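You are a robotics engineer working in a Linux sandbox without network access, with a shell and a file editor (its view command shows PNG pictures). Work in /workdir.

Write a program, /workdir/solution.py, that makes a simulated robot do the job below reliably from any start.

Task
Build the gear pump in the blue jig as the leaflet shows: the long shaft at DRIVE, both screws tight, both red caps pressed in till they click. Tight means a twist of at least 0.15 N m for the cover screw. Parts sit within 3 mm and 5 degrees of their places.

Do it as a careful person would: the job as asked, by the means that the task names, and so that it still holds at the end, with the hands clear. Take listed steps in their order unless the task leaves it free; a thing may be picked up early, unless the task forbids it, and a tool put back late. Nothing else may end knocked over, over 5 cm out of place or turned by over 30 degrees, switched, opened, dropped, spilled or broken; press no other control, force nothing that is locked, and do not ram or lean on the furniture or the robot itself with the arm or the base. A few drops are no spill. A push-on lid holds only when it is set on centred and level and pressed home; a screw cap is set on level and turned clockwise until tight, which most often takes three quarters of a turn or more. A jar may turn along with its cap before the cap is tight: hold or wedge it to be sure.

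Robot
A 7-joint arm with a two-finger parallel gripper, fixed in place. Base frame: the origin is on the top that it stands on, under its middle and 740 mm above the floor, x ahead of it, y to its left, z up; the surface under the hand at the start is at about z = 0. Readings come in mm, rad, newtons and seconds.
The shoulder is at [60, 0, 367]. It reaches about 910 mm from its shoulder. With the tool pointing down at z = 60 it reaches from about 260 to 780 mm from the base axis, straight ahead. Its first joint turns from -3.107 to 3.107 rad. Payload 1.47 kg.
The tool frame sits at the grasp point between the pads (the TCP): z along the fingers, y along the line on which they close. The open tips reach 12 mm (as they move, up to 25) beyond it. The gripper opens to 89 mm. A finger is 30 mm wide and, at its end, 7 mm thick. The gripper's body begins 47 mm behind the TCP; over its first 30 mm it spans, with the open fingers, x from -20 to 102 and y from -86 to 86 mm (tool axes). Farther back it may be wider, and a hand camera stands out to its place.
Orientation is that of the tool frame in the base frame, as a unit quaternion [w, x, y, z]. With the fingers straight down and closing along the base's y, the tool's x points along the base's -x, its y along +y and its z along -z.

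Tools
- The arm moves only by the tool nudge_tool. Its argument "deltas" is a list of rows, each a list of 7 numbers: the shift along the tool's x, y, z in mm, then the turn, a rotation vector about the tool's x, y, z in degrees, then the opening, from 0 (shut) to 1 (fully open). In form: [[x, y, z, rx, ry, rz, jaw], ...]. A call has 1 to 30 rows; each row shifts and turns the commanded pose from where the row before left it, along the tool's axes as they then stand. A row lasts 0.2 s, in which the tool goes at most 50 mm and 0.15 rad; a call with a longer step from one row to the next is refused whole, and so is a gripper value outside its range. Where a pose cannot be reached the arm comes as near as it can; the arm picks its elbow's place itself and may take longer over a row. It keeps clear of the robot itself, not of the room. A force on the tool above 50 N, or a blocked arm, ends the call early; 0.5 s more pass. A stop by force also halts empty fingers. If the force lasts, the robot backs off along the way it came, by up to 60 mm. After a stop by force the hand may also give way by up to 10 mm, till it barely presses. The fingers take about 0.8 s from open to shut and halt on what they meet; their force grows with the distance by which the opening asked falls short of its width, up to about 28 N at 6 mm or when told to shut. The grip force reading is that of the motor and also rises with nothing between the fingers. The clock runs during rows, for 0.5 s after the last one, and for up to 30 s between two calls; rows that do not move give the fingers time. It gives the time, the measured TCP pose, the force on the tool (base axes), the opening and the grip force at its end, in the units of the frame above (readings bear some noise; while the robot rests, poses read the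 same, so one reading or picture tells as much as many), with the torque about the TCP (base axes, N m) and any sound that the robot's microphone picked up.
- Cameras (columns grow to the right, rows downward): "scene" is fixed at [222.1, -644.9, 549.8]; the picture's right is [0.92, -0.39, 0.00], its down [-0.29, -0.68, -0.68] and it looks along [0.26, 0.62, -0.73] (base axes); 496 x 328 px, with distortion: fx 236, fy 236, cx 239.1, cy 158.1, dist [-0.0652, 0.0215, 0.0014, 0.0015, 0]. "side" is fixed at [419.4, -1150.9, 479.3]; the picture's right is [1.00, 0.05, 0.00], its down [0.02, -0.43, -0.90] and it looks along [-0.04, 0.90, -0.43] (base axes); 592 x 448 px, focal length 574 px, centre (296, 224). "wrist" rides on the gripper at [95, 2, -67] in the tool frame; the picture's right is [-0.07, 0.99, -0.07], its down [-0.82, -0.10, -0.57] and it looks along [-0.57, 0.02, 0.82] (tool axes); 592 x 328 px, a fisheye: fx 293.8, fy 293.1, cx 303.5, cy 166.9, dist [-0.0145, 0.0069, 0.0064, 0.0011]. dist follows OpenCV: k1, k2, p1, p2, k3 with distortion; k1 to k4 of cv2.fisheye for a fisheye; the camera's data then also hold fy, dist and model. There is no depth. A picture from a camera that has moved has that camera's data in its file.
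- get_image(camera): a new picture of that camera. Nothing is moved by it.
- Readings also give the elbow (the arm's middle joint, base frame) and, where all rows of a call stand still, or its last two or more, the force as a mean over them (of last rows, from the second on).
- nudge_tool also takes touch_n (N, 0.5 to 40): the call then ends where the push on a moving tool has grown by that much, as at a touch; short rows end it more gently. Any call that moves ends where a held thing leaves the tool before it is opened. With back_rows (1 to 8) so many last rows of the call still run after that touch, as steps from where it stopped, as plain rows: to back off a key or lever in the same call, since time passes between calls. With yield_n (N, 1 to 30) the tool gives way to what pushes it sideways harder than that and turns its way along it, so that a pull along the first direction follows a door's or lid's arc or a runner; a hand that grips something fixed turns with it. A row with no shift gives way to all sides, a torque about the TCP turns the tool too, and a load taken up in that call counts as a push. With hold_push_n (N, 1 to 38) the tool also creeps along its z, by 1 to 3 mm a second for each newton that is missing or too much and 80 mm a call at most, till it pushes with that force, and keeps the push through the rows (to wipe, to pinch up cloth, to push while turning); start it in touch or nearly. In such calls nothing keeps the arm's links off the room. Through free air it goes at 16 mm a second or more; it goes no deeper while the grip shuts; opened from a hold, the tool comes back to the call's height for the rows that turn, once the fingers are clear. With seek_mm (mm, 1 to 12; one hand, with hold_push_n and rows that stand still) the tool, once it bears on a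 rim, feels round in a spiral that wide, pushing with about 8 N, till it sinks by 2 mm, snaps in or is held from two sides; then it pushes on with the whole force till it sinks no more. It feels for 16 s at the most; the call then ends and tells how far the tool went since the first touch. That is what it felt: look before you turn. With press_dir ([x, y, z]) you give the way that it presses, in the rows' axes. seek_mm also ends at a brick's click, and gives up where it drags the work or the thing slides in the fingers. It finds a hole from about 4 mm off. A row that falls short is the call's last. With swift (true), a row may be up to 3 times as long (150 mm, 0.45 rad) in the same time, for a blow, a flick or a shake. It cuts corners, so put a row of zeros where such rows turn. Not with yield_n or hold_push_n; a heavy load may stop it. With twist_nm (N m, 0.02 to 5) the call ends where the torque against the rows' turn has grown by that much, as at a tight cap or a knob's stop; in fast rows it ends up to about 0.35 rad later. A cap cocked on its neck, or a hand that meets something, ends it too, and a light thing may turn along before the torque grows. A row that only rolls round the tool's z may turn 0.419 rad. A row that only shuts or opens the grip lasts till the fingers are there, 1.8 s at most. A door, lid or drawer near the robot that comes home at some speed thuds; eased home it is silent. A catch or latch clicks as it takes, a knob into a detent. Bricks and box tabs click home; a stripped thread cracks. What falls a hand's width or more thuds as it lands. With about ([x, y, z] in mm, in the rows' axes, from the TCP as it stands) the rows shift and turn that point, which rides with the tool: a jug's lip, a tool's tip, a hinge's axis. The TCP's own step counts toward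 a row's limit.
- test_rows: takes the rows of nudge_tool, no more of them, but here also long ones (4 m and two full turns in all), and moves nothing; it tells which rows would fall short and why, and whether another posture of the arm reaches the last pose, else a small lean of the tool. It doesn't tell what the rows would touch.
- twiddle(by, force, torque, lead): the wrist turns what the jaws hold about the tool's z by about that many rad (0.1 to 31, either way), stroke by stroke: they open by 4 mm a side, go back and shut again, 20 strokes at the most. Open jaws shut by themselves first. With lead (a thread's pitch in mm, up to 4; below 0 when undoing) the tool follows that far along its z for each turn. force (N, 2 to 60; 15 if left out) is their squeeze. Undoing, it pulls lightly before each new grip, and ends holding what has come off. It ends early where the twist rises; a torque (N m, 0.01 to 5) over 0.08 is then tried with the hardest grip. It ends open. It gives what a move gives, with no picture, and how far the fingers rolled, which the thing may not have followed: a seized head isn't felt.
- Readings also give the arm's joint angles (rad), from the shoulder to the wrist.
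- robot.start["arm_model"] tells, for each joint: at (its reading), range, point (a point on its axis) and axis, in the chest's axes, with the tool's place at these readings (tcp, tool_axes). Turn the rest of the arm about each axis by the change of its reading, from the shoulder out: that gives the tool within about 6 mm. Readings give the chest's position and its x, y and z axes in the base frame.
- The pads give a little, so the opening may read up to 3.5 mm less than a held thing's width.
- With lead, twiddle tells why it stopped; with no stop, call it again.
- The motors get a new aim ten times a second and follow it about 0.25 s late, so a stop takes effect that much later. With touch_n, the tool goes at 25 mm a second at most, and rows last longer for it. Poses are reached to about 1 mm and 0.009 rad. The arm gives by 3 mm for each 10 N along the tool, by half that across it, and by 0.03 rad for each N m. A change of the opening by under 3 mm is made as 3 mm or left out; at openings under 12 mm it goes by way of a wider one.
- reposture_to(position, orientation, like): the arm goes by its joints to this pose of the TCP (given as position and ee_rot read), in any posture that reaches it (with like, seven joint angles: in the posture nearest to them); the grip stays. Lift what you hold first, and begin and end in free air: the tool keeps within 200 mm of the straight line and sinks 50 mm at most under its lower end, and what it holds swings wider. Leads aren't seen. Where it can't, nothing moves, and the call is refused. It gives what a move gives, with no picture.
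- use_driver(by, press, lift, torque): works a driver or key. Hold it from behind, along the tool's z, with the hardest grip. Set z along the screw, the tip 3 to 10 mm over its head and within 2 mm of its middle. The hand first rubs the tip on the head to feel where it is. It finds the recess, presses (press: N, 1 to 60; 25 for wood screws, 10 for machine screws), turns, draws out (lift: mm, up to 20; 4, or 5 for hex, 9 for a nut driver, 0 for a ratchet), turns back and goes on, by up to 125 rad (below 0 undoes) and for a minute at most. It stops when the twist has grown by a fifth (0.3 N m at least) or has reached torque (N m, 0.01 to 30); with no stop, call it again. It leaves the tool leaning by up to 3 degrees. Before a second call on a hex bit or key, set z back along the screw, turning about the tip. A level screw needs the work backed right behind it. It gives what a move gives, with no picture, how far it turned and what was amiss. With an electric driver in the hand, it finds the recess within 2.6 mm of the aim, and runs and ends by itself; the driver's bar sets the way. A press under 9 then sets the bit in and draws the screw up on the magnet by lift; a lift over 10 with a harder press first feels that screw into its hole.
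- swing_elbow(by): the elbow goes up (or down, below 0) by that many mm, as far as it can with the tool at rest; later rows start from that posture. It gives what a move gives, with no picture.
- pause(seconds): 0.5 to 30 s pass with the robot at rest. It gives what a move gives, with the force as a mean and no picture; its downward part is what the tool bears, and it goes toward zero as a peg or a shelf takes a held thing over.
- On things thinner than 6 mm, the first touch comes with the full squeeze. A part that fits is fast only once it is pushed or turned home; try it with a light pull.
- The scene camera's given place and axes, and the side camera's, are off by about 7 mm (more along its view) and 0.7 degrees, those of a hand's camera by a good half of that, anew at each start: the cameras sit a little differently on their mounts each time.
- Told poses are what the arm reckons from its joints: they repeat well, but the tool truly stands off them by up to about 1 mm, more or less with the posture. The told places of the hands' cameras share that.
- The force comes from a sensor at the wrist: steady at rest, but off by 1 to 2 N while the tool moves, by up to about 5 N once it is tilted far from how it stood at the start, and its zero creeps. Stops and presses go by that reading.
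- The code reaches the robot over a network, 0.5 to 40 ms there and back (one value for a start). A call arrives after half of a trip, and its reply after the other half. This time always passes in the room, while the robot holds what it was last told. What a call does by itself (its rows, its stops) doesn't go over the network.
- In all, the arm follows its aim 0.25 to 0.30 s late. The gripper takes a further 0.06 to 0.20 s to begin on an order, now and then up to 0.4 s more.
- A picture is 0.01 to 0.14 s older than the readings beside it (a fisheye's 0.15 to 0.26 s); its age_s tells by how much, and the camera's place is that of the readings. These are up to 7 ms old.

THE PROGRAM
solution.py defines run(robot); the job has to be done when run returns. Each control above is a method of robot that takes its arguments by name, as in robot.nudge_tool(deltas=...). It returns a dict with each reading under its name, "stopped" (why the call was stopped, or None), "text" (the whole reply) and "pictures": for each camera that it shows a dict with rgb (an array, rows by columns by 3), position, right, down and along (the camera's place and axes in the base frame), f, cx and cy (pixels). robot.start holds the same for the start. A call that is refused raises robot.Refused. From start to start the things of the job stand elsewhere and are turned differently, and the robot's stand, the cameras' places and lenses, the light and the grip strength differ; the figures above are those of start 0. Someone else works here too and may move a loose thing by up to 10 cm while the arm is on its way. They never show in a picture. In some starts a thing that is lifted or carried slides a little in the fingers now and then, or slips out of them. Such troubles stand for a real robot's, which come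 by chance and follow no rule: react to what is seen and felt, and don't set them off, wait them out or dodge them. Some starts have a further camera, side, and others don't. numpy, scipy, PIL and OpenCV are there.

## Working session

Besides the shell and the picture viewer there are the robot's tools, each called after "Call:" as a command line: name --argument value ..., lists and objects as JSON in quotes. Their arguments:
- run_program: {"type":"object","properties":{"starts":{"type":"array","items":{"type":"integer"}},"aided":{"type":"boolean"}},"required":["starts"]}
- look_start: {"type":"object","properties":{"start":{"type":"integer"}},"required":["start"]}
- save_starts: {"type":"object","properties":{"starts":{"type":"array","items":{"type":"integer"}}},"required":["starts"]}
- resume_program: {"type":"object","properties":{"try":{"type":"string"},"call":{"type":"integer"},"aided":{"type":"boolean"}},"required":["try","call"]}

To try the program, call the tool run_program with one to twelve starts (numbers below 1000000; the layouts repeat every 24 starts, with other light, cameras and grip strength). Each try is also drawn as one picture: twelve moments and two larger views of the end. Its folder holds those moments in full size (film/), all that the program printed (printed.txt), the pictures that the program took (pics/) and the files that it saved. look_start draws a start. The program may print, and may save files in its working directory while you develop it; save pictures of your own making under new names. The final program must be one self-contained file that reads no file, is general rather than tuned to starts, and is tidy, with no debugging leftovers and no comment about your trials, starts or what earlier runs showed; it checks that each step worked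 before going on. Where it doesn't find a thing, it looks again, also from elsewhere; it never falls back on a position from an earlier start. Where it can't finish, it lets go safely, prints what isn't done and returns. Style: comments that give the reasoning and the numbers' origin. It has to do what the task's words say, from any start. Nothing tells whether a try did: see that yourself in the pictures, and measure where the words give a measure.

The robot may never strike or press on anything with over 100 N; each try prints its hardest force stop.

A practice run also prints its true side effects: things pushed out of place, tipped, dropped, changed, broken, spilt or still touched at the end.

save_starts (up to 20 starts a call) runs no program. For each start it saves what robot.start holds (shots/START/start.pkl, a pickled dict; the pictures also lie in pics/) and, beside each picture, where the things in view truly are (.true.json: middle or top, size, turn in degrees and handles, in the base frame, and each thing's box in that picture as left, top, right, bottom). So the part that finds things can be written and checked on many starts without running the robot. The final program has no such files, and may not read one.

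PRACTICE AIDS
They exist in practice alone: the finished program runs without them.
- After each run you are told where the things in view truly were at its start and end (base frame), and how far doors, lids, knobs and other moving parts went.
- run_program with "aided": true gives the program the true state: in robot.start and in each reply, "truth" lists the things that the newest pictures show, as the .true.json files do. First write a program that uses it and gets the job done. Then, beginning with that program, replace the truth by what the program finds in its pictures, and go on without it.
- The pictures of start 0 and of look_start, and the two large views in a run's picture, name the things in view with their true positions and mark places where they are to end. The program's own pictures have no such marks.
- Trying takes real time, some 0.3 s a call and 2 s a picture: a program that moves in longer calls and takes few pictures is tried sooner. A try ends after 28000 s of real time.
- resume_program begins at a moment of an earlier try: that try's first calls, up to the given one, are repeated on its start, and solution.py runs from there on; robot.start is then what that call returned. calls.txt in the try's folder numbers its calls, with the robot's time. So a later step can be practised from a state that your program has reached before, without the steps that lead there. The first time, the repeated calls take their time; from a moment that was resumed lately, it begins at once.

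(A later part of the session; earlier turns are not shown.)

Call:
resume_program --try "011_start0" --call 258

```text
start 0: the program ran to its end; ended at 449 s after 89 calls; force stops 0; side effects: none; picture: runs/012_start0/film.png
truly, at the start (base frame, mm): pump end plate middle [342.0, -153.0, 9.0], turned 149.0 degrees; pump housing middle [196.0, -393.0, 9.0], turned -89.0 degrees; drive gear middle [283.0, -495.0, 34.0], turned 156.0 degrees; idler gear middle [419.0, -570.0, 27.0], turned -46.0 degrees; pump cover middle [159.0, -193.0, 9.0], turned -30.0 degrees; bearing bush middle [317.0, -226.0, 7.0], turned 28.0 degrees; pump dowel middle [435.0, -456.0, 25.0], turned -46.0 degrees; bearing bush middle [330.0, -565.0, 7.0], turned -9.0 degrees; pump dowel middle [466.0, -488.0, 25.0], turned -46.0 degrees; cover screw middle [445.0, -400.0, 5.0], turned -140.0 degrees; cover screw middle [480.0, -621.0, 5.0], turned 113.0 degrees; port cap middle [425.0, -273.0, 8.0], turned 129.0 degrees; port cap middle [525.0, -420.0, 18.0], turned -46.0 degrees; leaflet middle [598.0, -152.0, 132.0], turned -40.0 degrees; yellow hex key middle [608.0, -500.0, 62.0], turned -46.0 degrees
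truly, at the end (base frame, mm): pump end plate middle [340.0, -328.0, 19.0], turned 134.0 degrees; pump housing middle [339.0, -328.0, 37.0], turned -46.0 degrees; drive gear middle [331.0, -319.0, 50.0], turned 157.0 degrees; pump cover middle [339.0, -328.0, 55.0], turned -46.0 degrees; pump dowel middle [374.0, -341.0, 35.0], turned -58.0 degrees; cover screw middle [445.0, -398.0, 5.0], turned 76.0 degrees; cover screw middle [480.0, -621.0, 5.0], turned 113.0 degrees; port cap middle [425.0, -273.0, 8.0], turned 129.0 degrees; port cap middle [526.0, -420.0, 18.0], turned -46.0 degrees; leaflet middle [598.0, -152.0, 132.0], turned -40.0 degrees; yellow hex key middle [609.0, -500.0, 62.0], turned -46.0 degrees
J [ 31.24 -19.2  167.7 ] F [-0.21 -0.08 -0.4 ] T [0.0, -0.02, -0.02] w 18.0 27.6 t 387.8 
tip [ 33.52 -15.94  47.1 ] 53.599999999999994
turn     J [ 29.73 -18.32 149.4 ] F [ 0.08 -0.21 -0.4 ] T [0.04, -0.01, -0.02] w 18.0 27.7 t 390.7 
tip [ 32.67 -16.1   28.79] [  0.05   0.11 -18.42]
turn     J [ 29.8 -18.1 131.2] F [-0.14 -0.   -0.3 ] T [0.0, 0.0, -0.02] w 18.0 27.8 t 393.6 
tip [ 33.13 -17.02  10.59] [  0.05   0.2  -36.42]
turn     J [ 30.05 -16.54 124.7 ] F [-0.92 -0.09  3.  ] T [0.11, 0.02, -0.01] w 18.0 27.9 t 396.6 
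tip [ 33.36 -16.83   4.08] [ -0.03   0.33 -54.17]
turn     J [ 30.  -14.7 124.6] F [-0.5  0.2  3.5] T [0.11, -0.01, -0.01] w 18.0 27.8 t 399.5 
tip [ 33.34 -16.78   4.  ] [ -0.39   0.27 -72.31]
turn     J [ 29.99 -14.   124.6 ] F [-0.07 -0.07  3.4 ] T [0.03, 0.0, -0.02] w 18.0 27.6 t 402.4 
tip [ 32.44 -16.44   3.99] [ -0.05   0.37 -90.48]
turn     J [ 30.68 -13.13 124.7 ] F [0.06 0.36 1.2 ] T [-0.02, 0.04, -0.03] w 18.0 27.8 t 405.3 
tip [ 32.86 -16.77   4.11] [  -0.26    0.02 -108.44]
turn     J [ 32.43 -12.6  124.8 ] F [-0.07  0.07  3.3 ] T [0.02, -0.04, -0.02] w 18.0 28.1 t 408.3 
tip [ 32.88 -16.29   4.19] [  -0.1     0.42 -126.59]
turn     J [ 33.07 -12.51 124.5 ] F [-0.79  0.48  4.1 ] T [0.17, -0.04, -0.02] w 18.0 28.0 t 411.2 
tip [ 32.28 -16.19   3.9 ] [  -0.07    0.49 -144.4 ]
key home J [305.85  75.65 119.4 ] F [-1.18 -0.8   1.3 ] T [0.05, 0.21, -0.04] w 18.0 28.1 t 421.4 stopped in row 17: TOUCH
grip     J [197.27  69.72  42.4 ] F [-0.7 -0.3  6.3] T [-0.3, -0.24, -0.04] w 0.0 22.0 t 432.9 
mv       J [194.01  69.93  55.9 ] F [0.35 0.36 0.3 ] T [0.02, 0.09, -0.02] w 0.0 21.7 t 433.8 stopped in row 3: the held thing left the tool; the commanded pose is now the measured one
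lifted   J [193.23  70.13 136.7 ] F [-0.15  0.56  0.2 ] T [-0.07, 0.05, -0.03] w 0.0 21.9 t 435.2 
above    J [-0.08 17.36 96.6 ] F [-0.15  0.28  0.1 ] T [-0.03, 0.02, -0.02] w 0.0 21.9 t 439.4 
down     J [ 0.28 17.44 83.5 ] F [-0.14  0.14  0.4 ] T [-0.01, 0.01, -0.02] w 0.0 22.7 t 441.6 
press    J [-2.63 17.59 79.9 ] F [0.83 0.73 0.8 ] T [-0.01, 0.04, -0.02] w 0.0 21.9 t 442.7 
press    J [-2.91 17.58 76.5 ] F [-0.36  0.2   0.9 ] T [0.0, -0.01, -0.03] w 0.0 22.2 t 443.8 
press    J [-2.7  17.66 76.4 ] F [-4.81  0.17 10.5 ] T [-0.01, -0.05, -0.04] w 0.0 22.3 t 444.9 
press    J [-2.49 17.73 76.3 ] F [-3.06  0.99 18.7 ] T [-0.03, -0.12, -0.04] w 0.0 22.4 t 446.0 
relax    J [-2.42 17.66 76.5 ] F [-0.21  0.07  0.4 ] T [0.01, -0.04, -0.03] w 0.0 22.2 t 447.0
```

```bash
cd /workdir; cat runs/012_start0/printed.txt | head -42| cut -c1-250
```

```text
table    J [141.31  29.98  22.9 ] F [-0.22  0.21  1.  ] T [0.03, 0.01, 0.0] w 25.6 0.3 t 327.2 stopped in row 16: TOUCH
grip     J [143.14  30.44  27.  ] F [0.49 0.22 3.9 ] T [-0.02, -0.03, -0.01] w 0.0 22.2 t 329.6 
head in tool [ 2.01 -0.22 30.3 ] axis [ 0.99 -0.   -0.13]
mv       J [141.03  29.69  46.5 ] F [-0.01  0.28 -0.3 ] T [-0.01, 0.04, -0.01] w 0.0 22.9 t 330.5 stopped in row 3: the held thing left the tool; the commanded pose is now the measured one
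lifted   J [141.1   29.62 176.7 ] F [0.21 0.08 0.3 ] T [0.02, 0.03, -0.01] w 0.0 22.6 t 332.4 
lean -82.41955746893925 [-0.  0.  1.]
above    J [ 33.06 -46.67 102.4 ] F [ 0.02 -0.85  0.5 ] T [-0.05, 0.04, -0.04] w 0.0 22.7 t 338.4 
down     J [ 33.19 -45.96  81.3 ] F [-0.21 -0.22  0.3 ] T [-0.04, 0.04, -0.06] w 0.0 23.2 t 341.6 
tip [ 32.98 -15.63  35.33]
head     J [ 32.94 -16.26  76.7 ] F [-0.    0.14  0.8 ] T [0.01, 0.02, -0.01] w 0.0 23.0 t 354.2 
around   J [ 32.66 -16.27  78.4 ] F [-0.5   0.06  1.  ] T [0.0, 0.01, 0.0] w 24.0 0.1 t 357.6 stopped in row 3: TOUCH
twiddle  J [ 32.66 -16.27  78.4 ] F [-0.35 -0.22  0.3 ] T [-0.01, -0.06, -0.01] w 0.0 22.7 t 359.9 fingers rolled: 0.0 | strokes: 0 | stopped: the jaws are shut, and hold nothing
ion: [-0.1, 0.1, 367.0]
chest axes: [[1.0, 0.0, 0.0], [0.0, 1.0, 0.0], [0.0, 0.0, 1.0]]
stops so far: 1, the hardest at 50 N
fingers rolled: 0.0
strokes: 0
stopped: the jaws are shut, and hold nothing
twiddle  J [ 32.66 -16.27  78.4 ] F [-0.28 -0.01  0.2 ] T [-0.02, -0.02, -0.01] w 0.0 22.7 t 361.9 fingers rolled: 0.0 | strokes: 0 | stopped: the jaws are shut, and hold nothing
ion: [-0.1, 0.1, 367.0]
chest axes: [[1.0, 0.0, 0.0], [0.0, 1.0, 0.0], [0.0, 0.0, 1.0]]
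stops so far: 1, the hardest at 50 N
fingers rolled: 0.0
strokes: 0
stopped: the jaws are shut, and hold nothing
head     J [ 32.59 -16.34  77.8 ] F [0.06 0.36 0.1 ] T [-0.01, 0.05, -0.01] w 0.0 22.9 t 367.7 
key grip J [305.71  75.65 114.6 ] F [0.06 0.36 0.8 ] T [0.02, 0.03, -0.03] w 18.0 27.6 t 377.7 
lifted   J [304.85  75.77 224.6 ] F [ 0.5  -0.34 -0.5 ] T [0.1, 0.02, -0.02] w 18.0 28.2 t 381.2 
key down J [ 31.24 -19.2  167.7 ] F [-0.21 -0.08 -0.4 ] T [0.0, -0.02, -0.02] w 18.0 27.6 t 387.8 
tip [ 33.52 -15.94  47.1 ] 53.599999999999994
turn     J [ 29.73 -18.32 149.4 ] F [ 0.08 -0.21 -0.4 ] T [0.04, -0.01, -0.02] w 18.0 27.7 t 390.7 
tip [ 32.67 -16.1   28.79] [  0.05   0.11 -18.42]
turn     J [ 29.8 -18.1 131.2] F [-0.14 -0.   -0.3 ] T [0.0, 0.0, -0.02] w 18.0 27.8 t 393.6 
tip [ 33.13 -17.02  10.59] [  0.05   0.2  -36.42]
turn     J [ 30.05 -16.54 124.7 ] F [-0.92 -0.09  3.  ] T [0.11, 0.02, -0.01] w 18.0 27.9 t 396.6 
tip [ 33.36 -16.83   4.08] [ -0.03   0.33 -54.17]
turn     J [ 30.  -14.7 124.6] F [-0.5  0.2  3.5] T [0.11, -0.01, -0.01] w 18.0 27.8 t 399.5 
tip [ 33.34 -16.78   4.  ] [ -0.39   0.27 -72.31]
turn     J [ 29.99 -14.   124.6 ] F [-0.07 -0.07  3.4 ] T [0.03, 0.0, -0.02] w 18.0 27.6 t 402.4 
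tip [ 32.44 -16.44   3.99] [ -0.05   0.37 -90.48]
turn     J [ 30.68 -13.13 124.7 ] F [0.06 0.36 1.2 ] T [-0.02, 0.04, -0.03] w 18.0 27.8 t 405.3 
tip [ 32.86 -16.77   4.11] [  -0.26    0.02 -108.44]
```

```bash
cd /workdir; ls; ls runs runs/012*; cat exp0.py; cat solution.py
```

```text
__pycache__
ba0.py
base0.py
exp0.py
fitc.py
kin0.py
mont.py
mount0.npy
pics
runs
shots
solution.py
start0
tools.py
tr.py
v
runs:
003_start0
004_start0
006_start0
007_start0
008_start0
009_start0
010_start0
011_start0
012_start0

runs/012_start0:
calls.txt
cap0_held.pkl
cap0_held.png
cap0_pre.pkl
cap0_pre.png
cap0_rel.pkl
cap0_rel.png
film
film.png
key_above.pkl
key_above.png
key_above_s.pkl
key_above_s.png
key_back.pkl
key_back.png
key_down.pkl
key_down.png
key_held.pkl
key_held.png
key_pre.pkl
key_pre.png
key_turned.pkl
key_turned.png
pics
printed.txt
screw_above.pkl
screw_above.png
screw_above_s.pkl
screw_above_s.png
screw_down.pkl
screw_down.png
screw_held.pkl
screw_held.png
screw_in.pkl
screw_in.png
screw_pre.pkl
screw_pre.png
screw_rel.pkl
screw_rel.png
screw_top.pkl
screw_top.png
solution.py
import numpy as np, cv2, pickle, os
from scipy.spatial.transform import Rotation as Rot
np.set_printoptions(precision=2, suppress=True, linewidth=160)
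def quat_R(q): return Rot.from_quat([q[1],q[2],q[3],q[0]]).as_matrix()
def R_quat(R):
    q=Rot.from_matrix(R).as_quat(); return [float(q[3]),float(q[0]),float(q[1]),float(q[2])]
def down(yaw, lean=0.0):
    # yaw: heading of the tool's -x (where the camera looks); lean>0: fingers swing toward that heading
    c,s=np.cos(np.radians(yaw)),np.sin(np.radians(yaw))
    R=np.array([[-c,-s,0],[-s,c,0],[0,0,-1.0]])
    return R@Rot.from_euler('y',-lean,degrees=True).as_matrix()
class Arm:
    def __init__(s,robot):
        s.r=robot; s.take(robot.start); s.jaw=1.0; s.n=0; s.K=Kin(robot.start) if 'arm_model' in robot.start else None
    def take(s,o):
        s.o=o; s.p=np.array(o['position'],float); s.R=quat_R(o['ee_rot']); return o
    def rows(s,p,R,jaw,step=40,turn=0.13):
        rv=Rot.from_matrix(s.R.T@R).as_rotvec(); d=np.array(p,float)-s.p
        n=int(max(1,np.ceil(np.linalg.norm(d)/step),np.ceil(np.linalg.norm(rv)/turn)))
        out=[];Rk=s.R
        for k in range(n):
            out.append([*map(float,Rk.T@d/n),*map(float,np.degrees(rv/n)),jaw]); Rk=Rk@Rot.from_rotvec(rv/n).as_matrix()
        return out
    def go(s,p,R=None,jaw=None,step=40,turn=0.13,**kw):
        R=s.R if R is None else R
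        if jaw is not None: s.jaw=jaw
        rows=s.rows(p,R,s.jaw,step,turn)
        while rows:
            o=s.take(s.r.nudge_tool(deltas=rows[:30],**kw)); rows=rows[30:]
            if o['stopped']: break
        print('go',np.array(p),'->',s.p,'rot err',np.degrees(Rot.from_matrix(R.T@s.R).as_rotvec()),o['stopped'],o['contact_force'],o['width'],'t',o['time'])
        return o
    def pic(s,name,cam='wrist'):
        o=s.r.get_image(camera=cam); P=o['pictures'][cam]
        pickle.dump(dict(P=P,p=s.p,R=s.R,o={k:v for k,v in s.o.items() if k!='pictures'}),open(name+'.pkl','wb'))
        cv2.imwrite(name+'.png',P['rgb'][:,:,::-1]); return P
    def post(s,p,R):
        q,e=s.K.solve(np.array(p,float),R)
        try: o=s.take(s.r.reposture_to(position=[float(x) for x in p],orientation=R_quat(R),like=[float(x) for x in q]))
        except s.r.Refused as ex: print('refused',p,q,e,ex); return None
        print('post',np.array(p),'->',s.p,'rot err',np.degrees(Rot.from_matrix(R.T@s.R).as_rotvec()),'q',q,round(e,1),o['joint angles'],o['stopped'],'t',o['time'])
        return o
    def grip(s,jaw):
        s.jaw=jaw; o=s.take(s.r.nudge_tool(deltas=[[0,0,0,0,0,0,jaw]]*2)); return o
def rot_about(axes, angles):
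    return Rot.from_rotvec(np.asarray(angles)[..., None] * axes).as_matrix()
class Kin:
    def __init__(s, start):
        m = start['arm_model']
        C = np.array(start['chest axes']).T; c = np.array(start['chest position'])
        s.at = np.array(m['at']); s.lo, s.hi = np.array(m['range']).T
        s.pt = np.array(m['point']) @ C.T + c; s.ax = np.array(m['axis']) @ C.T
        s.ax /= np.linalg.norm(s.ax, axis=1)[:, None]
        s.p0 = np.array(start['position']); s.R0 = quat_R(start['ee_rot'])
    def fk(s, q):
        q = np.atleast_2d(q); n = len(q)
        R = np.tile(np.eye(3), (n, 1, 1)); t = np.zeros((n, 3)); P = []; A = []
        for j in range(7):
            P.append(R @ s.pt[j] + t); A.append(R @ s.ax[j])
            Rj = rot_about(s.ax[j], q[:, j] - s.at[j])
            t = t + np.einsum('nij,nj->ni', R, s.pt[j] - Rj @ s.pt[j]); R = R @ Rj
        return R @ s.p0 + t, R @ s.R0, np.stack(P, 1), np.stack(A, 1)
    def ik(s, p, R, q, iters=60):
        q = np.array(np.atleast_2d(q), float); p = np.broadcast_to(p, (len(q), 3)); R = np.broadcast_to(R, (len(q), 3, 3))
        for it in range(iters):
            pp, RR, P, A = s.fk(q)
            e = np.c_[(p - pp) / 300, Rot.from_matrix(R @ RR.transpose(0, 2, 1)).as_rotvec()]
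            J = np.concatenate([np.cross(A, pp[:, None] - P) / 300, A], 2).transpose(0, 2, 1)
            Ji = J.transpose(0, 2, 1) @ np.linalg.inv(J @ J.transpose(0, 2, 1) + 1e-3 * np.eye(6))
            g = np.zeros_like(q); g[:, 2] = -0.3 * q[:, 2] * (it < iters - 10)
            dq = np.einsum('nij,nj->ni', Ji, e - np.einsum('nij,nj->ni', J, g)) + g
            dq *= np.minimum(1, 0.4 / (np.abs(dq).max(1, keepdims=True) + 1e-9))
            q = np.clip(q + dq, s.lo + .05, s.hi - .05)
        return q, np.linalg.norm(e, axis=1) * 300
    def solve(s, p, R):
        a = np.arctan2(p[1], p[0] - 60)
        seeds = np.array([[a, .3, 0, 1.8, q5, 1.2, q7] for q5 in (-1, 0, 1) for q7 in (-2, 0, 2)])
        q, e = s.ik(p, R, seeds)
        c = (e > 1) * 100 + np.abs(q[:, 2]) + .3 * np.abs(q[:, 4]) + .1 * np.abs(q[:, 6])
        k = c.argmin(); return q[k], e[k]
def tip(w): return 25-55*(1-np.sqrt(1-((w/2-9.5)/55)**2))
def jw(w): return float(np.clip((w+0.5)/89.3,0,1))
JY=-46.3; JC=np.array([340.2,-328.15,10]); JR=Rot.from_euler('z',JY,degrees=True).as_matrix()
def J(x,y,z): return JC+JR@np.array([x,y,z])
class X(Arm):
    def __init__(s,robot):
        Arm.__init__(s,robot); s.K=Kin(pickle.load(open('/workdir/shots/0/start.pkl','rb'))); s.jaw=jw(s.o['width']) if s.o['finger_force']<5 else 0
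    def rep(s,tag):
        o=s.o; st=o['stopped']; extra=[l for l in o['text'].split('\n') if l.split(':')[0] not in ('time','position','ee_rot','contact_force','wrist_torque','width','finger_force','joint angles','elbow','chest position','chest axes','mean force','stops so far',"joints allow a turn about the tool's z of")]
        print(f"{tag:8s} J",JR.T@(s.p-JC),'F',JR.T@o['contact_force'],'T',o['wrist_torque'],'w',o['width'],o['finger_force'],'t',o['time'],(' | '.join(extra))[:260].replace('the force on the tool changed by as much as was asked; the commanded pose now lies on the row\'s line, as far along as the tool got','TOUCH'))
    def mv(s,p,R=None,jaw=None,step=30,turn=.13,tag=None,still=1,**kw):
        R=s.R if R is None else R
        if jaw is not None: s.jaw=jaw
        rows=s.rows(p,R,s.jaw,step,turn)+[[0,0,0,0,0,0,s.jaw]]*still
        while rows:
            o=s.take(s.r.nudge_tool(deltas=rows[:30],**kw)); rows=rows[30:]
            if o['stopped']: break
        if tag or o['stopped']: s.rep(tag or 'mv')
        return o
    def pst(s,p,R):
        q,e=s.K.solve(np.array(p,float),R)
        s.take(s.r.reposture_to(position=[float(x) for x in p],orientation=R_quat(R),like=[float(x) for x in q])); s.wait(.5)
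    def wait(s,t=.5): return s.take(s.r.pause(seconds=t))
    def shot(s,name,cam='wrist'): s.wait(); return s.pic(name,cam)
    def dz(s,d,**kw): return s.mv(s.p+[0,0,d],**kw)
    def pick(s,c,yaw,w,ztip,name,open_by=14):
        R=down(yaw); z=ztip+tip(w)
        s.pst([c[0],c[1],160],R); s.mv([c[0],c[1],z+45],R,jaw=jw(w+open_by)); s.shot(name+'_pre')
        s.mv([c[0],c[1],z],R,step=10,touch_n=8); s.grip(0); s.rep('grip'); s.dz(40,step=10); s.dz(80); s.rep('lifted'); s.shot(name+'_held')
    def C(s):
        pp,RR,P,Ax=s.K.fk(np.array(s.o['joint angles'])); Jm=np.concatenate([np.cross(Ax,pp[:,None]-P)/1000,Ax],2)[0].T
        C=(Jm/np.array([1700,1450,700,580,1300,1900,800.]))@Jm[:3].T; z=s.R[:,2]
        return C[:3]*1000+.15*(np.eye(3)+np.outer(z,z)), C[3:]
    def press(s,fmax,zmin,df=7,tag='press',R=None,xy=None):
        xy=s.p[:2].copy() if xy is None else np.array(xy[:2]); R=s.R if R is None else R
        F=np.array(s.o['contact_force']); n=0
        for it in range(14):
            Ct,Cr=s.C(); ft=min(F[2]+df,fmax); z=s.p[2]
            dF=np.array([0,0,ft])-F
            d=-Ct@dF+np.r_[xy-s.p[:2],0]*.7; rv=-Cr@dF+Rot.from_matrix(R@s.R.T).as_rotvec()*.7
            row=[*map(float,s.R.T@d/2),*map(float,np.degrees(s.R.T@rv)/2),s.jaw]
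            s.take(s.r.nudge_tool(deltas=[row,row,[0]*6+[s.jaw]])); F=np.array(s.o['contact_force']); s.rep(tag)
            if s.o['stopped'] or s.p[2]<zmin: break
            if F[2]>fmax-3 and z-s.p[2]<.3: break
        Ct,Cr=s.C(); d=Ct@F; rv=Cr@F
        s.take(s.r.nudge_tool(deltas=[[*map(float,s.R.T@d/2),*map(float,np.degrees(s.R.T@rv)/2),s.jaw]]*2)); s.rep('relax')
def lying(a,head,ax,al,w,xoff,name):
    hd=np.degrees(np.arctan2(ax[1],ax[0])); Rg=down(hd+180,al)
    corner=Rg@np.array([15,0,24.9]); p=head-Rg@np.array([xoff,0,20]); p[2]=0.8-corner[2]
    a.pst(p+[0,0,130],Rg); a.mv(p+[0,0,60],Rg,jaw=jw(w+12),still=2); a.pic(name+'_pre')
    a.mv(p-[0,0,3],Rg,step=4,touch_n=3,tag='table'); a.dz(.8); a.grip(0); a.rep('grip')
    hT=a.R.T@(head-a.p); aT=a.R.T@ax; print('head in tool',hT,'axis',aT)
    a.dz(30,step=10); a.dz(130,still=2); a.pic(name+'_held'); a.rep('lifted')
    return hT,aT
import sys; sys.path.insert(0,'/workdir')
from exp0 import *
def run(robot):
    a=X(robot); Y=JY+180; R=down(Y)
    hd=np.radians(-33); h=np.array([np.cos(hd),np.sin(hd),0]); ax=h*np.sin(np.radians(85))+np.array([0,0,np.cos(np.radians(85))])
    hT,aT=lying(a,np.array([445,-400,4.9])+20*ax,ax,3,13,4,'screw'); tipT=hT-44*aT
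    lean=-np.degrees(np.arctan2(aT[0],-aT[2])); Ri=down(JY-90,lean); print('lean',lean,Ri@aT)
    a.pst(J(33,-16,140)-Ri@tipT,Ri); a.mv(J(33,-16,53+4)-Ri@tipT,Ri,still=2,tag='above'); a.pic('screw_above'); a.pic('screw_above_s','side')
    a.mv(J(33,-16,53-18)-Ri@tipT,Ri,step=2,touch_n=3,tag='down',still=2); print('tip',JR.T@(a.p+a.R@tipT-JC)); a.pic('screw_down')
    a.grip(jw(24)); a.dz(50,still=2); a.pic('screw_rel')
    a.dz(60); a.pst(J(33,-16,150),R); a.mv(J(33,-16,105),R,jaw=0,still=3); a.pic('screw_top')
    a.mv(J(33,-16,53+24),R,step=3,touch_n=3,tag='head')
    z=a.p[2]; a.dz(4); a.grip(jw(24)); a.mv(J(33,-16,z-10-6),R,step=3,touch_n=5,tag='around')
    for k in range(2):
        a.take(robot.twiddle(by=31,force=28,torque=.3,lead=1.25)); a.rep('twiddle'); print(a.o['text'][-200:])
        a.jaw=jw(a.o['width'])
    a.dz(40,still=2); a.pic('screw_in')
    a.grip(0); a.mv(J(33,-16,53+24),R,step=3,touch_n=3,tag='head'); zh=a.p[2]-24.2; a.dz(100)
    # key
    Rk=down(134,-12); hc=np.array([608.5,-500,108]); p=hc-Rk[:,2]*17
    a.pst(p+[0,0,80],Rk); a.mv(p+[0,0,45],Rk,jaw=jw(36),still=3); a.pic('key_pre')
    a.mv(p,Rk,step=5,touch_n=6); a.grip(0); a.rep('key grip'); pk,Rk=a.p,a.R
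    tipT=a.R.T@(np.array([608.5,-500,4])-a.p); aT=a.R.T@[0,0,-1.]
    a.dz(70,step=10,still=2); a.pic('key_held'); a.dz(40); a.rep('lifted')
    Rs=Rot.from_euler('z',60,degrees=True).as_matrix()@Rk
    a.mv(J(33,-16,110)-Rs@tipT,Rs); a.mv(J(33,-16,zh-10+4)-Rs@tipT,Rs,still=2); a.pic('key_above'); a.pic('key_above_s','side')
    a.mv(J(33,-16,zh-10-7)-Rs@tipT,Rs,step=1.5,touch_n=3,tag='key down',still=2); print('tip',JR.T@(a.p+a.R@tipT-JC),zh-10); a.pic('key_down')
    for k in range(8):
        o=a.take(robot.nudge_tool(deltas=[[0,0,0,*map(float,aT*1.5),0]]*12,about=[float(x) for x in tipT],hold_push_n=4,press_dir=[float(x) for x in aT],twist_nm=.3)); a.rep('turn'); print('tip',JR.T@(a.p+a.R@tipT-JC),np.degrees(Rot.from_matrix(a.R@Rs.T).as_rotvec()))
        if o['stopped']: break
    a.pic('key_turned')
    a.dz(60,step=10); a.mv(pk+[0,0,110],Rk); a.mv(pk+[0,0,60],Rk,still=2); a.pic('key_back'); a.mv(pk-[0,0,2],Rk,step=4,touch_n=4,tag='key home'); a.grip(jw(36)); a.dz(70)
    # standing cap
    a.pick([525,-420],Y,16,23,'cap0')
    a.mv(J(0,17,150),R); a.mv(J(0,17,53+15+25+4),R,tag='above'); a.mv(J(0,17,53+15+25-10),R,step=2,touch_n=3,tag='down')
    a.press(16,0,R=R); a.grip(jw(26)); a.dz(30,still=2); a.pic('cap0_rel')
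```

```bash
cd /workdir; cat tools.py tr.py mont.py; cat runs/012*/printed.txt | tail -80
```

```text
import numpy as np, cv2, pickle, json
from scipy.spatial.transform import Rotation as Rot
np.set_printoptions(precision=2, suppress=True, linewidth=160)
def proj(P,X):
    A=np.array([P['right'],P['down'],P['along']]); c=(np.asarray(X,float)-P['position'])@A.T
    x,y,z=c[...,0],c[...,1],c[...,2]; m=P.get('model')
    if m=='fisheye':
        r=np.hypot(x,y)+1e-9; t=np.arctan2(r,z); k=P['dist']; t2=t*t
        s=t*(1+t2*(k[0]+t2*(k[1]+t2*(k[2]+t2*k[3]))))/r; u,v=x*s,y*s
    else:
        u,v=x/z,y/z
        if m=='radial':
            k1,k2,p1,p2,k3=P['dist']; r2=u*u+v*v; s=1+r2*(k1+r2*(k2+r2*k3))
            u,v=u*s+2*p1*u*v+p2*(r2+2*u*u),v*s+p1*(r2+2*v*v)+2*p2*u*v
    return np.stack([P['cx']+P['f']*u,P['cy']+P.get('fy',P['f'])*v],-1)
def ortho(P,c,yaw,w,h,res=0.2,grid=10):
    a=np.radians(yaw); ex=np.array([np.cos(a),np.sin(a),0]); ey=np.array([-ex[1],ex[0],0])
    u=(np.arange(int(w/res))+.5)*res-w/2; v=h/2-(np.arange(int(h/res))+.5)*res
    X=np.array(c,float)+u[None,:,None]*ex+v[:,None,None]*ey
    q=proj(P,X).astype(np.float32)
    im=cv2.remap(np.ascontiguousarray(P['rgb'][:,:,::-1]),q[...,0],q[...,1],cv2.INTER_CUBIC)
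    if grid:
        o=im.copy()
        for x in np.arange(-200,201,grid):
            col=(0,0,255) if x==0 else (0,255,255)
            cv2.line(o,(int((x+w/2)/res),0),(int((x+w/2)/res),9999),col,1); cv2.line(o,(0,int((h/2-x)/res)),(9999,int((h/2-x)/res)),col,1)
        im=cv2.addWeighted(im,.75,o,.25,0)
    return im
def gam(im,g=0.6): return (255*(im/255.)**g).astype(np.uint8)
def L(run,n): 
    import glob
    return pickle.load(open(glob.glob(f'/workdir/runs/{run:03d}_*/{n}.pkl')[0],'rb'))
def corr(P,m=np.array([-1.14,0.05,0.25,0.01,0.3,-0.02])):
    Q=dict(P); A=np.array([P['right'],P['down'],P['along']])
    Q['position']=P['position']+m[:3]@A; A=Rot.from_rotvec(np.radians(m[3:6])).as_matrix()@A
    Q['right'],Q['down'],Q['along']=A; return Q
import json,glob,pickle,sys,numpy as np
def truth(s):
    T={}
    for f in sorted(glob.glob(f'shots/{s}/pics/*.true.json')):
        for t in json.load(open(f))['things']:
            T[(t['name'],tuple(t['centre']))]=t
    return list(T.values())
if __name__=='__main__':
  for s in sorted(int(x.split('/')[-1]) for x in glob.glob('shots/*')):
    try: st=pickle.load(open(f'shots/{s}/start.pkl','rb'))
    except: continue
    print('==',s,st['position'],list(st['pictures']))
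    print('; '.join(f"{t['name'].replace('pump ','').replace('bearing ','').replace('cover screw','screw').replace('port ','').replace('yellow hex ','')} {[int(c) for c in t['centre']]} y{int(t['yaw'])}"+(f" T{t['tilt']}" if t['tilt'] else '') for t in sorted(truth(s),key=lambda t:t['name'])))
import sys, cv2, numpy as np
def mont(files, out, cols=2, scale=1.0):
    ims=[cv2.imread(f) if isinstance(f,str) else f for f in files]
    ims=[cv2.resize(i,None,fx=scale,fy=scale,interpolation=cv2.INTER_CUBIC) for i in ims]
    h=max(i.shape[0] for i in ims); w=max(i.shape[1] for i in ims)
    rows=(len(ims)+cols-1)//cols
    M=np.zeros((rows*h,cols*w,3),np.uint8)
    for k,i in enumerate(ims):
        r,c=divmod(k,cols); M[r*h:r*h+i.shape[0],c*w:c*w+i.shape[1]]=i
    cv2.imwrite(out,M)
if __name__=='__main__':
    mont(sys.argv[4:],sys.argv[1],int(sys.argv[2]),float(sys.argv[3]))
table    J [141.31  29.98  22.9 ] F [-0.22  0.21  1.  ] T [0.03, 0.01, 0.0] w 25.6 0.3 t 327.2 stopped in row 16: TOUCH
grip     J [143.14  30.44  27.  ] F [0.49 0.22 3.9 ] T [-0.02, -0.03, -0.01] w 0.0 22.2 t 329.6 
head in tool [ 2.01 -0.22 30.3 ] axis [ 0.99 -0.   -0.13]
mv       J [141.03  29.69  46.5 ] F [-0.01  0.28 -0.3 ] T [-0.01, 0.04, -0.01] w 0.0 22.9 t 330.5 stopped in row 3: the held thing left the tool; the commanded pose is now the measured one
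lifted   J [141.1   29.62 176.7 ] F [0.21 0.08 0.3 ] T [0.02, 0.03, -0.01] w 0.0 22.6 t 332.4 
lean -82.41955746893925 [-0.  0.  1.]
above    J [ 33.06 -46.67 102.4 ] F [ 0.02 -0.85  0.5 ] T [-0.05, 0.04, -0.04] w 0.0 22.7 t 338.4 
down     J [ 33.19 -45.96  81.3 ] F [-0.21 -0.22  0.3 ] T [-0.04, 0.04, -0.06] w 0.0 23.2 t 341.6 
tip [ 32.98 -15.63  35.33]
head     J [ 32.94 -16.26  76.7 ] F [-0.    0.14  0.8 ] T [0.01, 0.02, -0.01] w 0.0 23.0 t 354.2 
around   J [ 32.66 -16.27  78.4 ] F [-0.5   0.06  1.  ] T [0.0, 0.01, 0.0] w 24.0 0.1 t 357.6 stopped in row 3: TOUCH
twiddle  J [ 32.66 -16.27  78.4 ] F [-0.35 -0.22  0.3 ] T [-0.01, -0.06, -0.01] w 0.0 22.7 t 359.9 fingers rolled: 0.0 | strokes: 0 | stopped: the jaws are shut, and hold nothing
ion: [-0.1, 0.1, 367.0]
chest axes: [[1.0, 0.0, 0.0], [0.0, 1.0, 0.0], [0.0, 0.0, 1.0]]
stops so far: 1, the hardest at 50 N
fingers rolled: 0.0
strokes: 0
stopped: the jaws are shut, and hold nothing
twiddle  J [ 32.66 -16.27  78.4 ] F [-0.28 -0.01  0.2 ] T [-0.02, -0.02, -0.01] w 0.0 22.7 t 361.9 fingers rolled: 0.0 | strokes: 0 | stopped: the jaws are shut, and hold nothing
ion: [-0.1, 0.1, 367.0]
chest axes: [[1.0, 0.0, 0.0], [0.0, 1.0, 0.0], [0.0, 0.0, 1.0]]
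stops so far: 1, the hardest at 50 N
fingers rolled: 0.0
strokes: 0
stopped: the jaws are shut, and hold nothing
head     J [ 32.59 -16.34  77.8 ] F [0.06 0.36 0.1 ] T [-0.01, 0.05, -0.01] w 0.0 22.9 t 367.7 
key grip J [305.71  75.65 114.6 ] F [0.06 0.36 0.8 ] T [0.02, 0.03, -0.03] w 18.0 27.6 t 377.7 
lifted   J [304.85  75.77 224.6 ] F [ 0.5  -0.34 -0.5 ] T [0.1, 0.02, -0.02] w 18.0 28.2 t 381.2 
key down J [ 31.24 -19.2  167.7 ] F [-0.21 -0.08 -0.4 ] T [0.0, -0.02, -0.02] w 18.0 27.6 t 387.8 
tip [ 33.52 -15.94  47.1 ] 53.599999999999994
turn     J [ 29.73 -18.32 149.4 ] F [ 0.08 -0.21 -0.4 ] T [0.04, -0.01, -0.02] w 18.0 27.7 t 390.7 
tip [ 32.67 -16.1   28.79] [  0.05   0.11 -18.42]
turn     J [ 29.8 -18.1 131.2] F [-0.14 -0.   -0.3 ] T [0.0, 0.0, -0.02] w 18.0 27.8 t 393.6 
tip [ 33.13 -17.02  10.59] [  0.05   0.2  -36.42]
turn     J [ 30.05 -16.54 124.7 ] F [-0.92 -0.09  3.  ] T [0.11, 0.02, -0.01] w 18.0 27.9 t 396.6 
tip [ 33.36 -16.83   4.08] [ -0.03   0.33 -54.17]
turn     J [ 30.  -14.7 124.6] F [-0.5  0.2  3.5] T [0.11, -0.01, -0.01] w 18.0 27.8 t 399.5 
tip [ 33.34 -16.78   4.  ] [ -0.39   0.27 -72.31]
turn     J [ 29.99 -14.   124.6 ] F [-0.07 -0.07  3.4 ] T [0.03, 0.0, -0.02] w 18.0 27.6 t 402.4 
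tip [ 32.44 -16.44   3.99] [ -0.05   0.37 -90.48]
turn     J [ 30.68 -13.13 124.7 ] F [0.06 0.36 1.2 ] T [-0.02, 0.04, -0.03] w 18.0 27.8 t 405.3 
tip [ 32.86 -16.77   4.11] [  -0.26    0.02 -108.44]
turn     J [ 32.43 -12.6  124.8 ] F [-0.07  0.07  3.3 ] T [0.02, -0.04, -0.02] w 18.0 28.1 t 408.3 
tip [ 32.88 -16.29   4.19] [  -0.1     0.42 -126.59]
turn     J [ 33.07 -12.51 124.5 ] F [-0.79  0.48  4.1 ] T [0.17, -0.04, -0.02] w 18.0 28.0 t 411.2 
tip [ 32.28 -16.19   3.9 ] [  -0.07    0.49 -144.4 ]
key home J [305.85  75.65 119.4 ] F [-1.18 -0.8   1.3 ] T [0.05, 0.21, -0.04] w 18.0 28.1 t 421.4 stopped in row 17: TOUCH
grip     J [197.27  69.72  42.4 ] F [-0.7 -0.3  6.3] T [-0.3, -0.24, -0.04] w 0.0 22.0 t 432.9 
mv       J [194.01  69.93  55.9 ] F [0.35 0.36 0.3 ] T [0.02, 0.09, -0.02] w 0.0 21.7 t 433.8 stopped in row 3: the held thing left the tool; the commanded pose is now the measured one
lifted   J [193.23  70.13 136.7 ] F [-0.15  0.56  0.2 ] T [-0.07, 0.05, -0.03] w 0.0 21.9 t 435.2 
above    J [-0.08 17.36 96.6 ] F [-0.15  0.28  0.1 ] T [-0.03, 0.02, -0.02] w 0.0 21.9 t 439.4 
down     J [ 0.28 17.44 83.5 ] F [-0.14  0.14  0.4 ] T [-0.01, 0.01, -0.02] w 0.0 22.7 t 441.6 
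press    J [-2.63 17.59 79.9 ] F [0.83 0.73 0.8 ] T [-0.01, 0.04, -0.02] w 0.0 21.9 t 442.7 
press    J [-2.91 17.58 76.5 ] F [-0.36  0.2   0.9 ] T [0.0, -0.01, -0.03] w 0.0 22.2 t 443.8 
press    J [-2.7  17.66 76.4 ] F [-4.81  0.17 10.5 ] T [-0.01, -0.05, -0.04] w 0.0 22.3 t 444.9 
press    J [-2.49 17.73 76.3 ] F [-3.06  0.99 18.7 ] T [-0.03, -0.12, -0.04] w 0.0 22.4 t 446.0 
relax    J [-2.42 17.66 76.5 ] F [-0.21  0.07  0.4 ] T [0.01, -0.04, -0.03] w 0.0 22.2 t 447.0 
```

```bash
cd /workdir/runs/012_start0; python3 ../../mont.py ../../v/a.png 2 1.3 screw_pre.png screw_held.png cap0_pre.png cap0_held.png key_pre.png key_held.png; ls film; cat calls.txt | sed -n 255,285p | cut -c1-200
```

```text
00_257s.png
01_272s.png
02_287s.png
03_303s.png
04_320s.png
05_337s.png
06_355s.png
07_374s.png
08_394s.png
09_416s.png
10_438s.png
11_449s.png
255 315.9 s nudge_tool
256 317.2 s nudge_tool
257 318.5 s nudge_tool
258 319.5 s pause
259 321.0 s reposture_to
260 322.0 s pause
261 323.5 s nudge_tool
262 323.5 s get_image
263 327.2 s nudge_tool
264 328.1 s nudge_tool
265 329.6 s nudge_tool
266 330.5 s nudge_tool
267 332.4 s nudge_tool
268 332.5 s get_image
269 335.9 s reposture_to
270 336.9 s pause
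271 338.4 s nudge_tool
272 338.4 s get_image
273 338.4 s get_image
274 341.6 s nudge_tool
275 341.6 s get_image
276 342.9 s nudge_tool
277 344.2 s nudge_tool
278 344.2 s get_image
279 345.4 s nudge_tool
280 348.9 s reposture_to
281 349.9 s pause
282 351.4 s nudge_tool
283 351.4 s get_image
284 354.2 s nudge_tool
285 355.1 s nudge_tool
```

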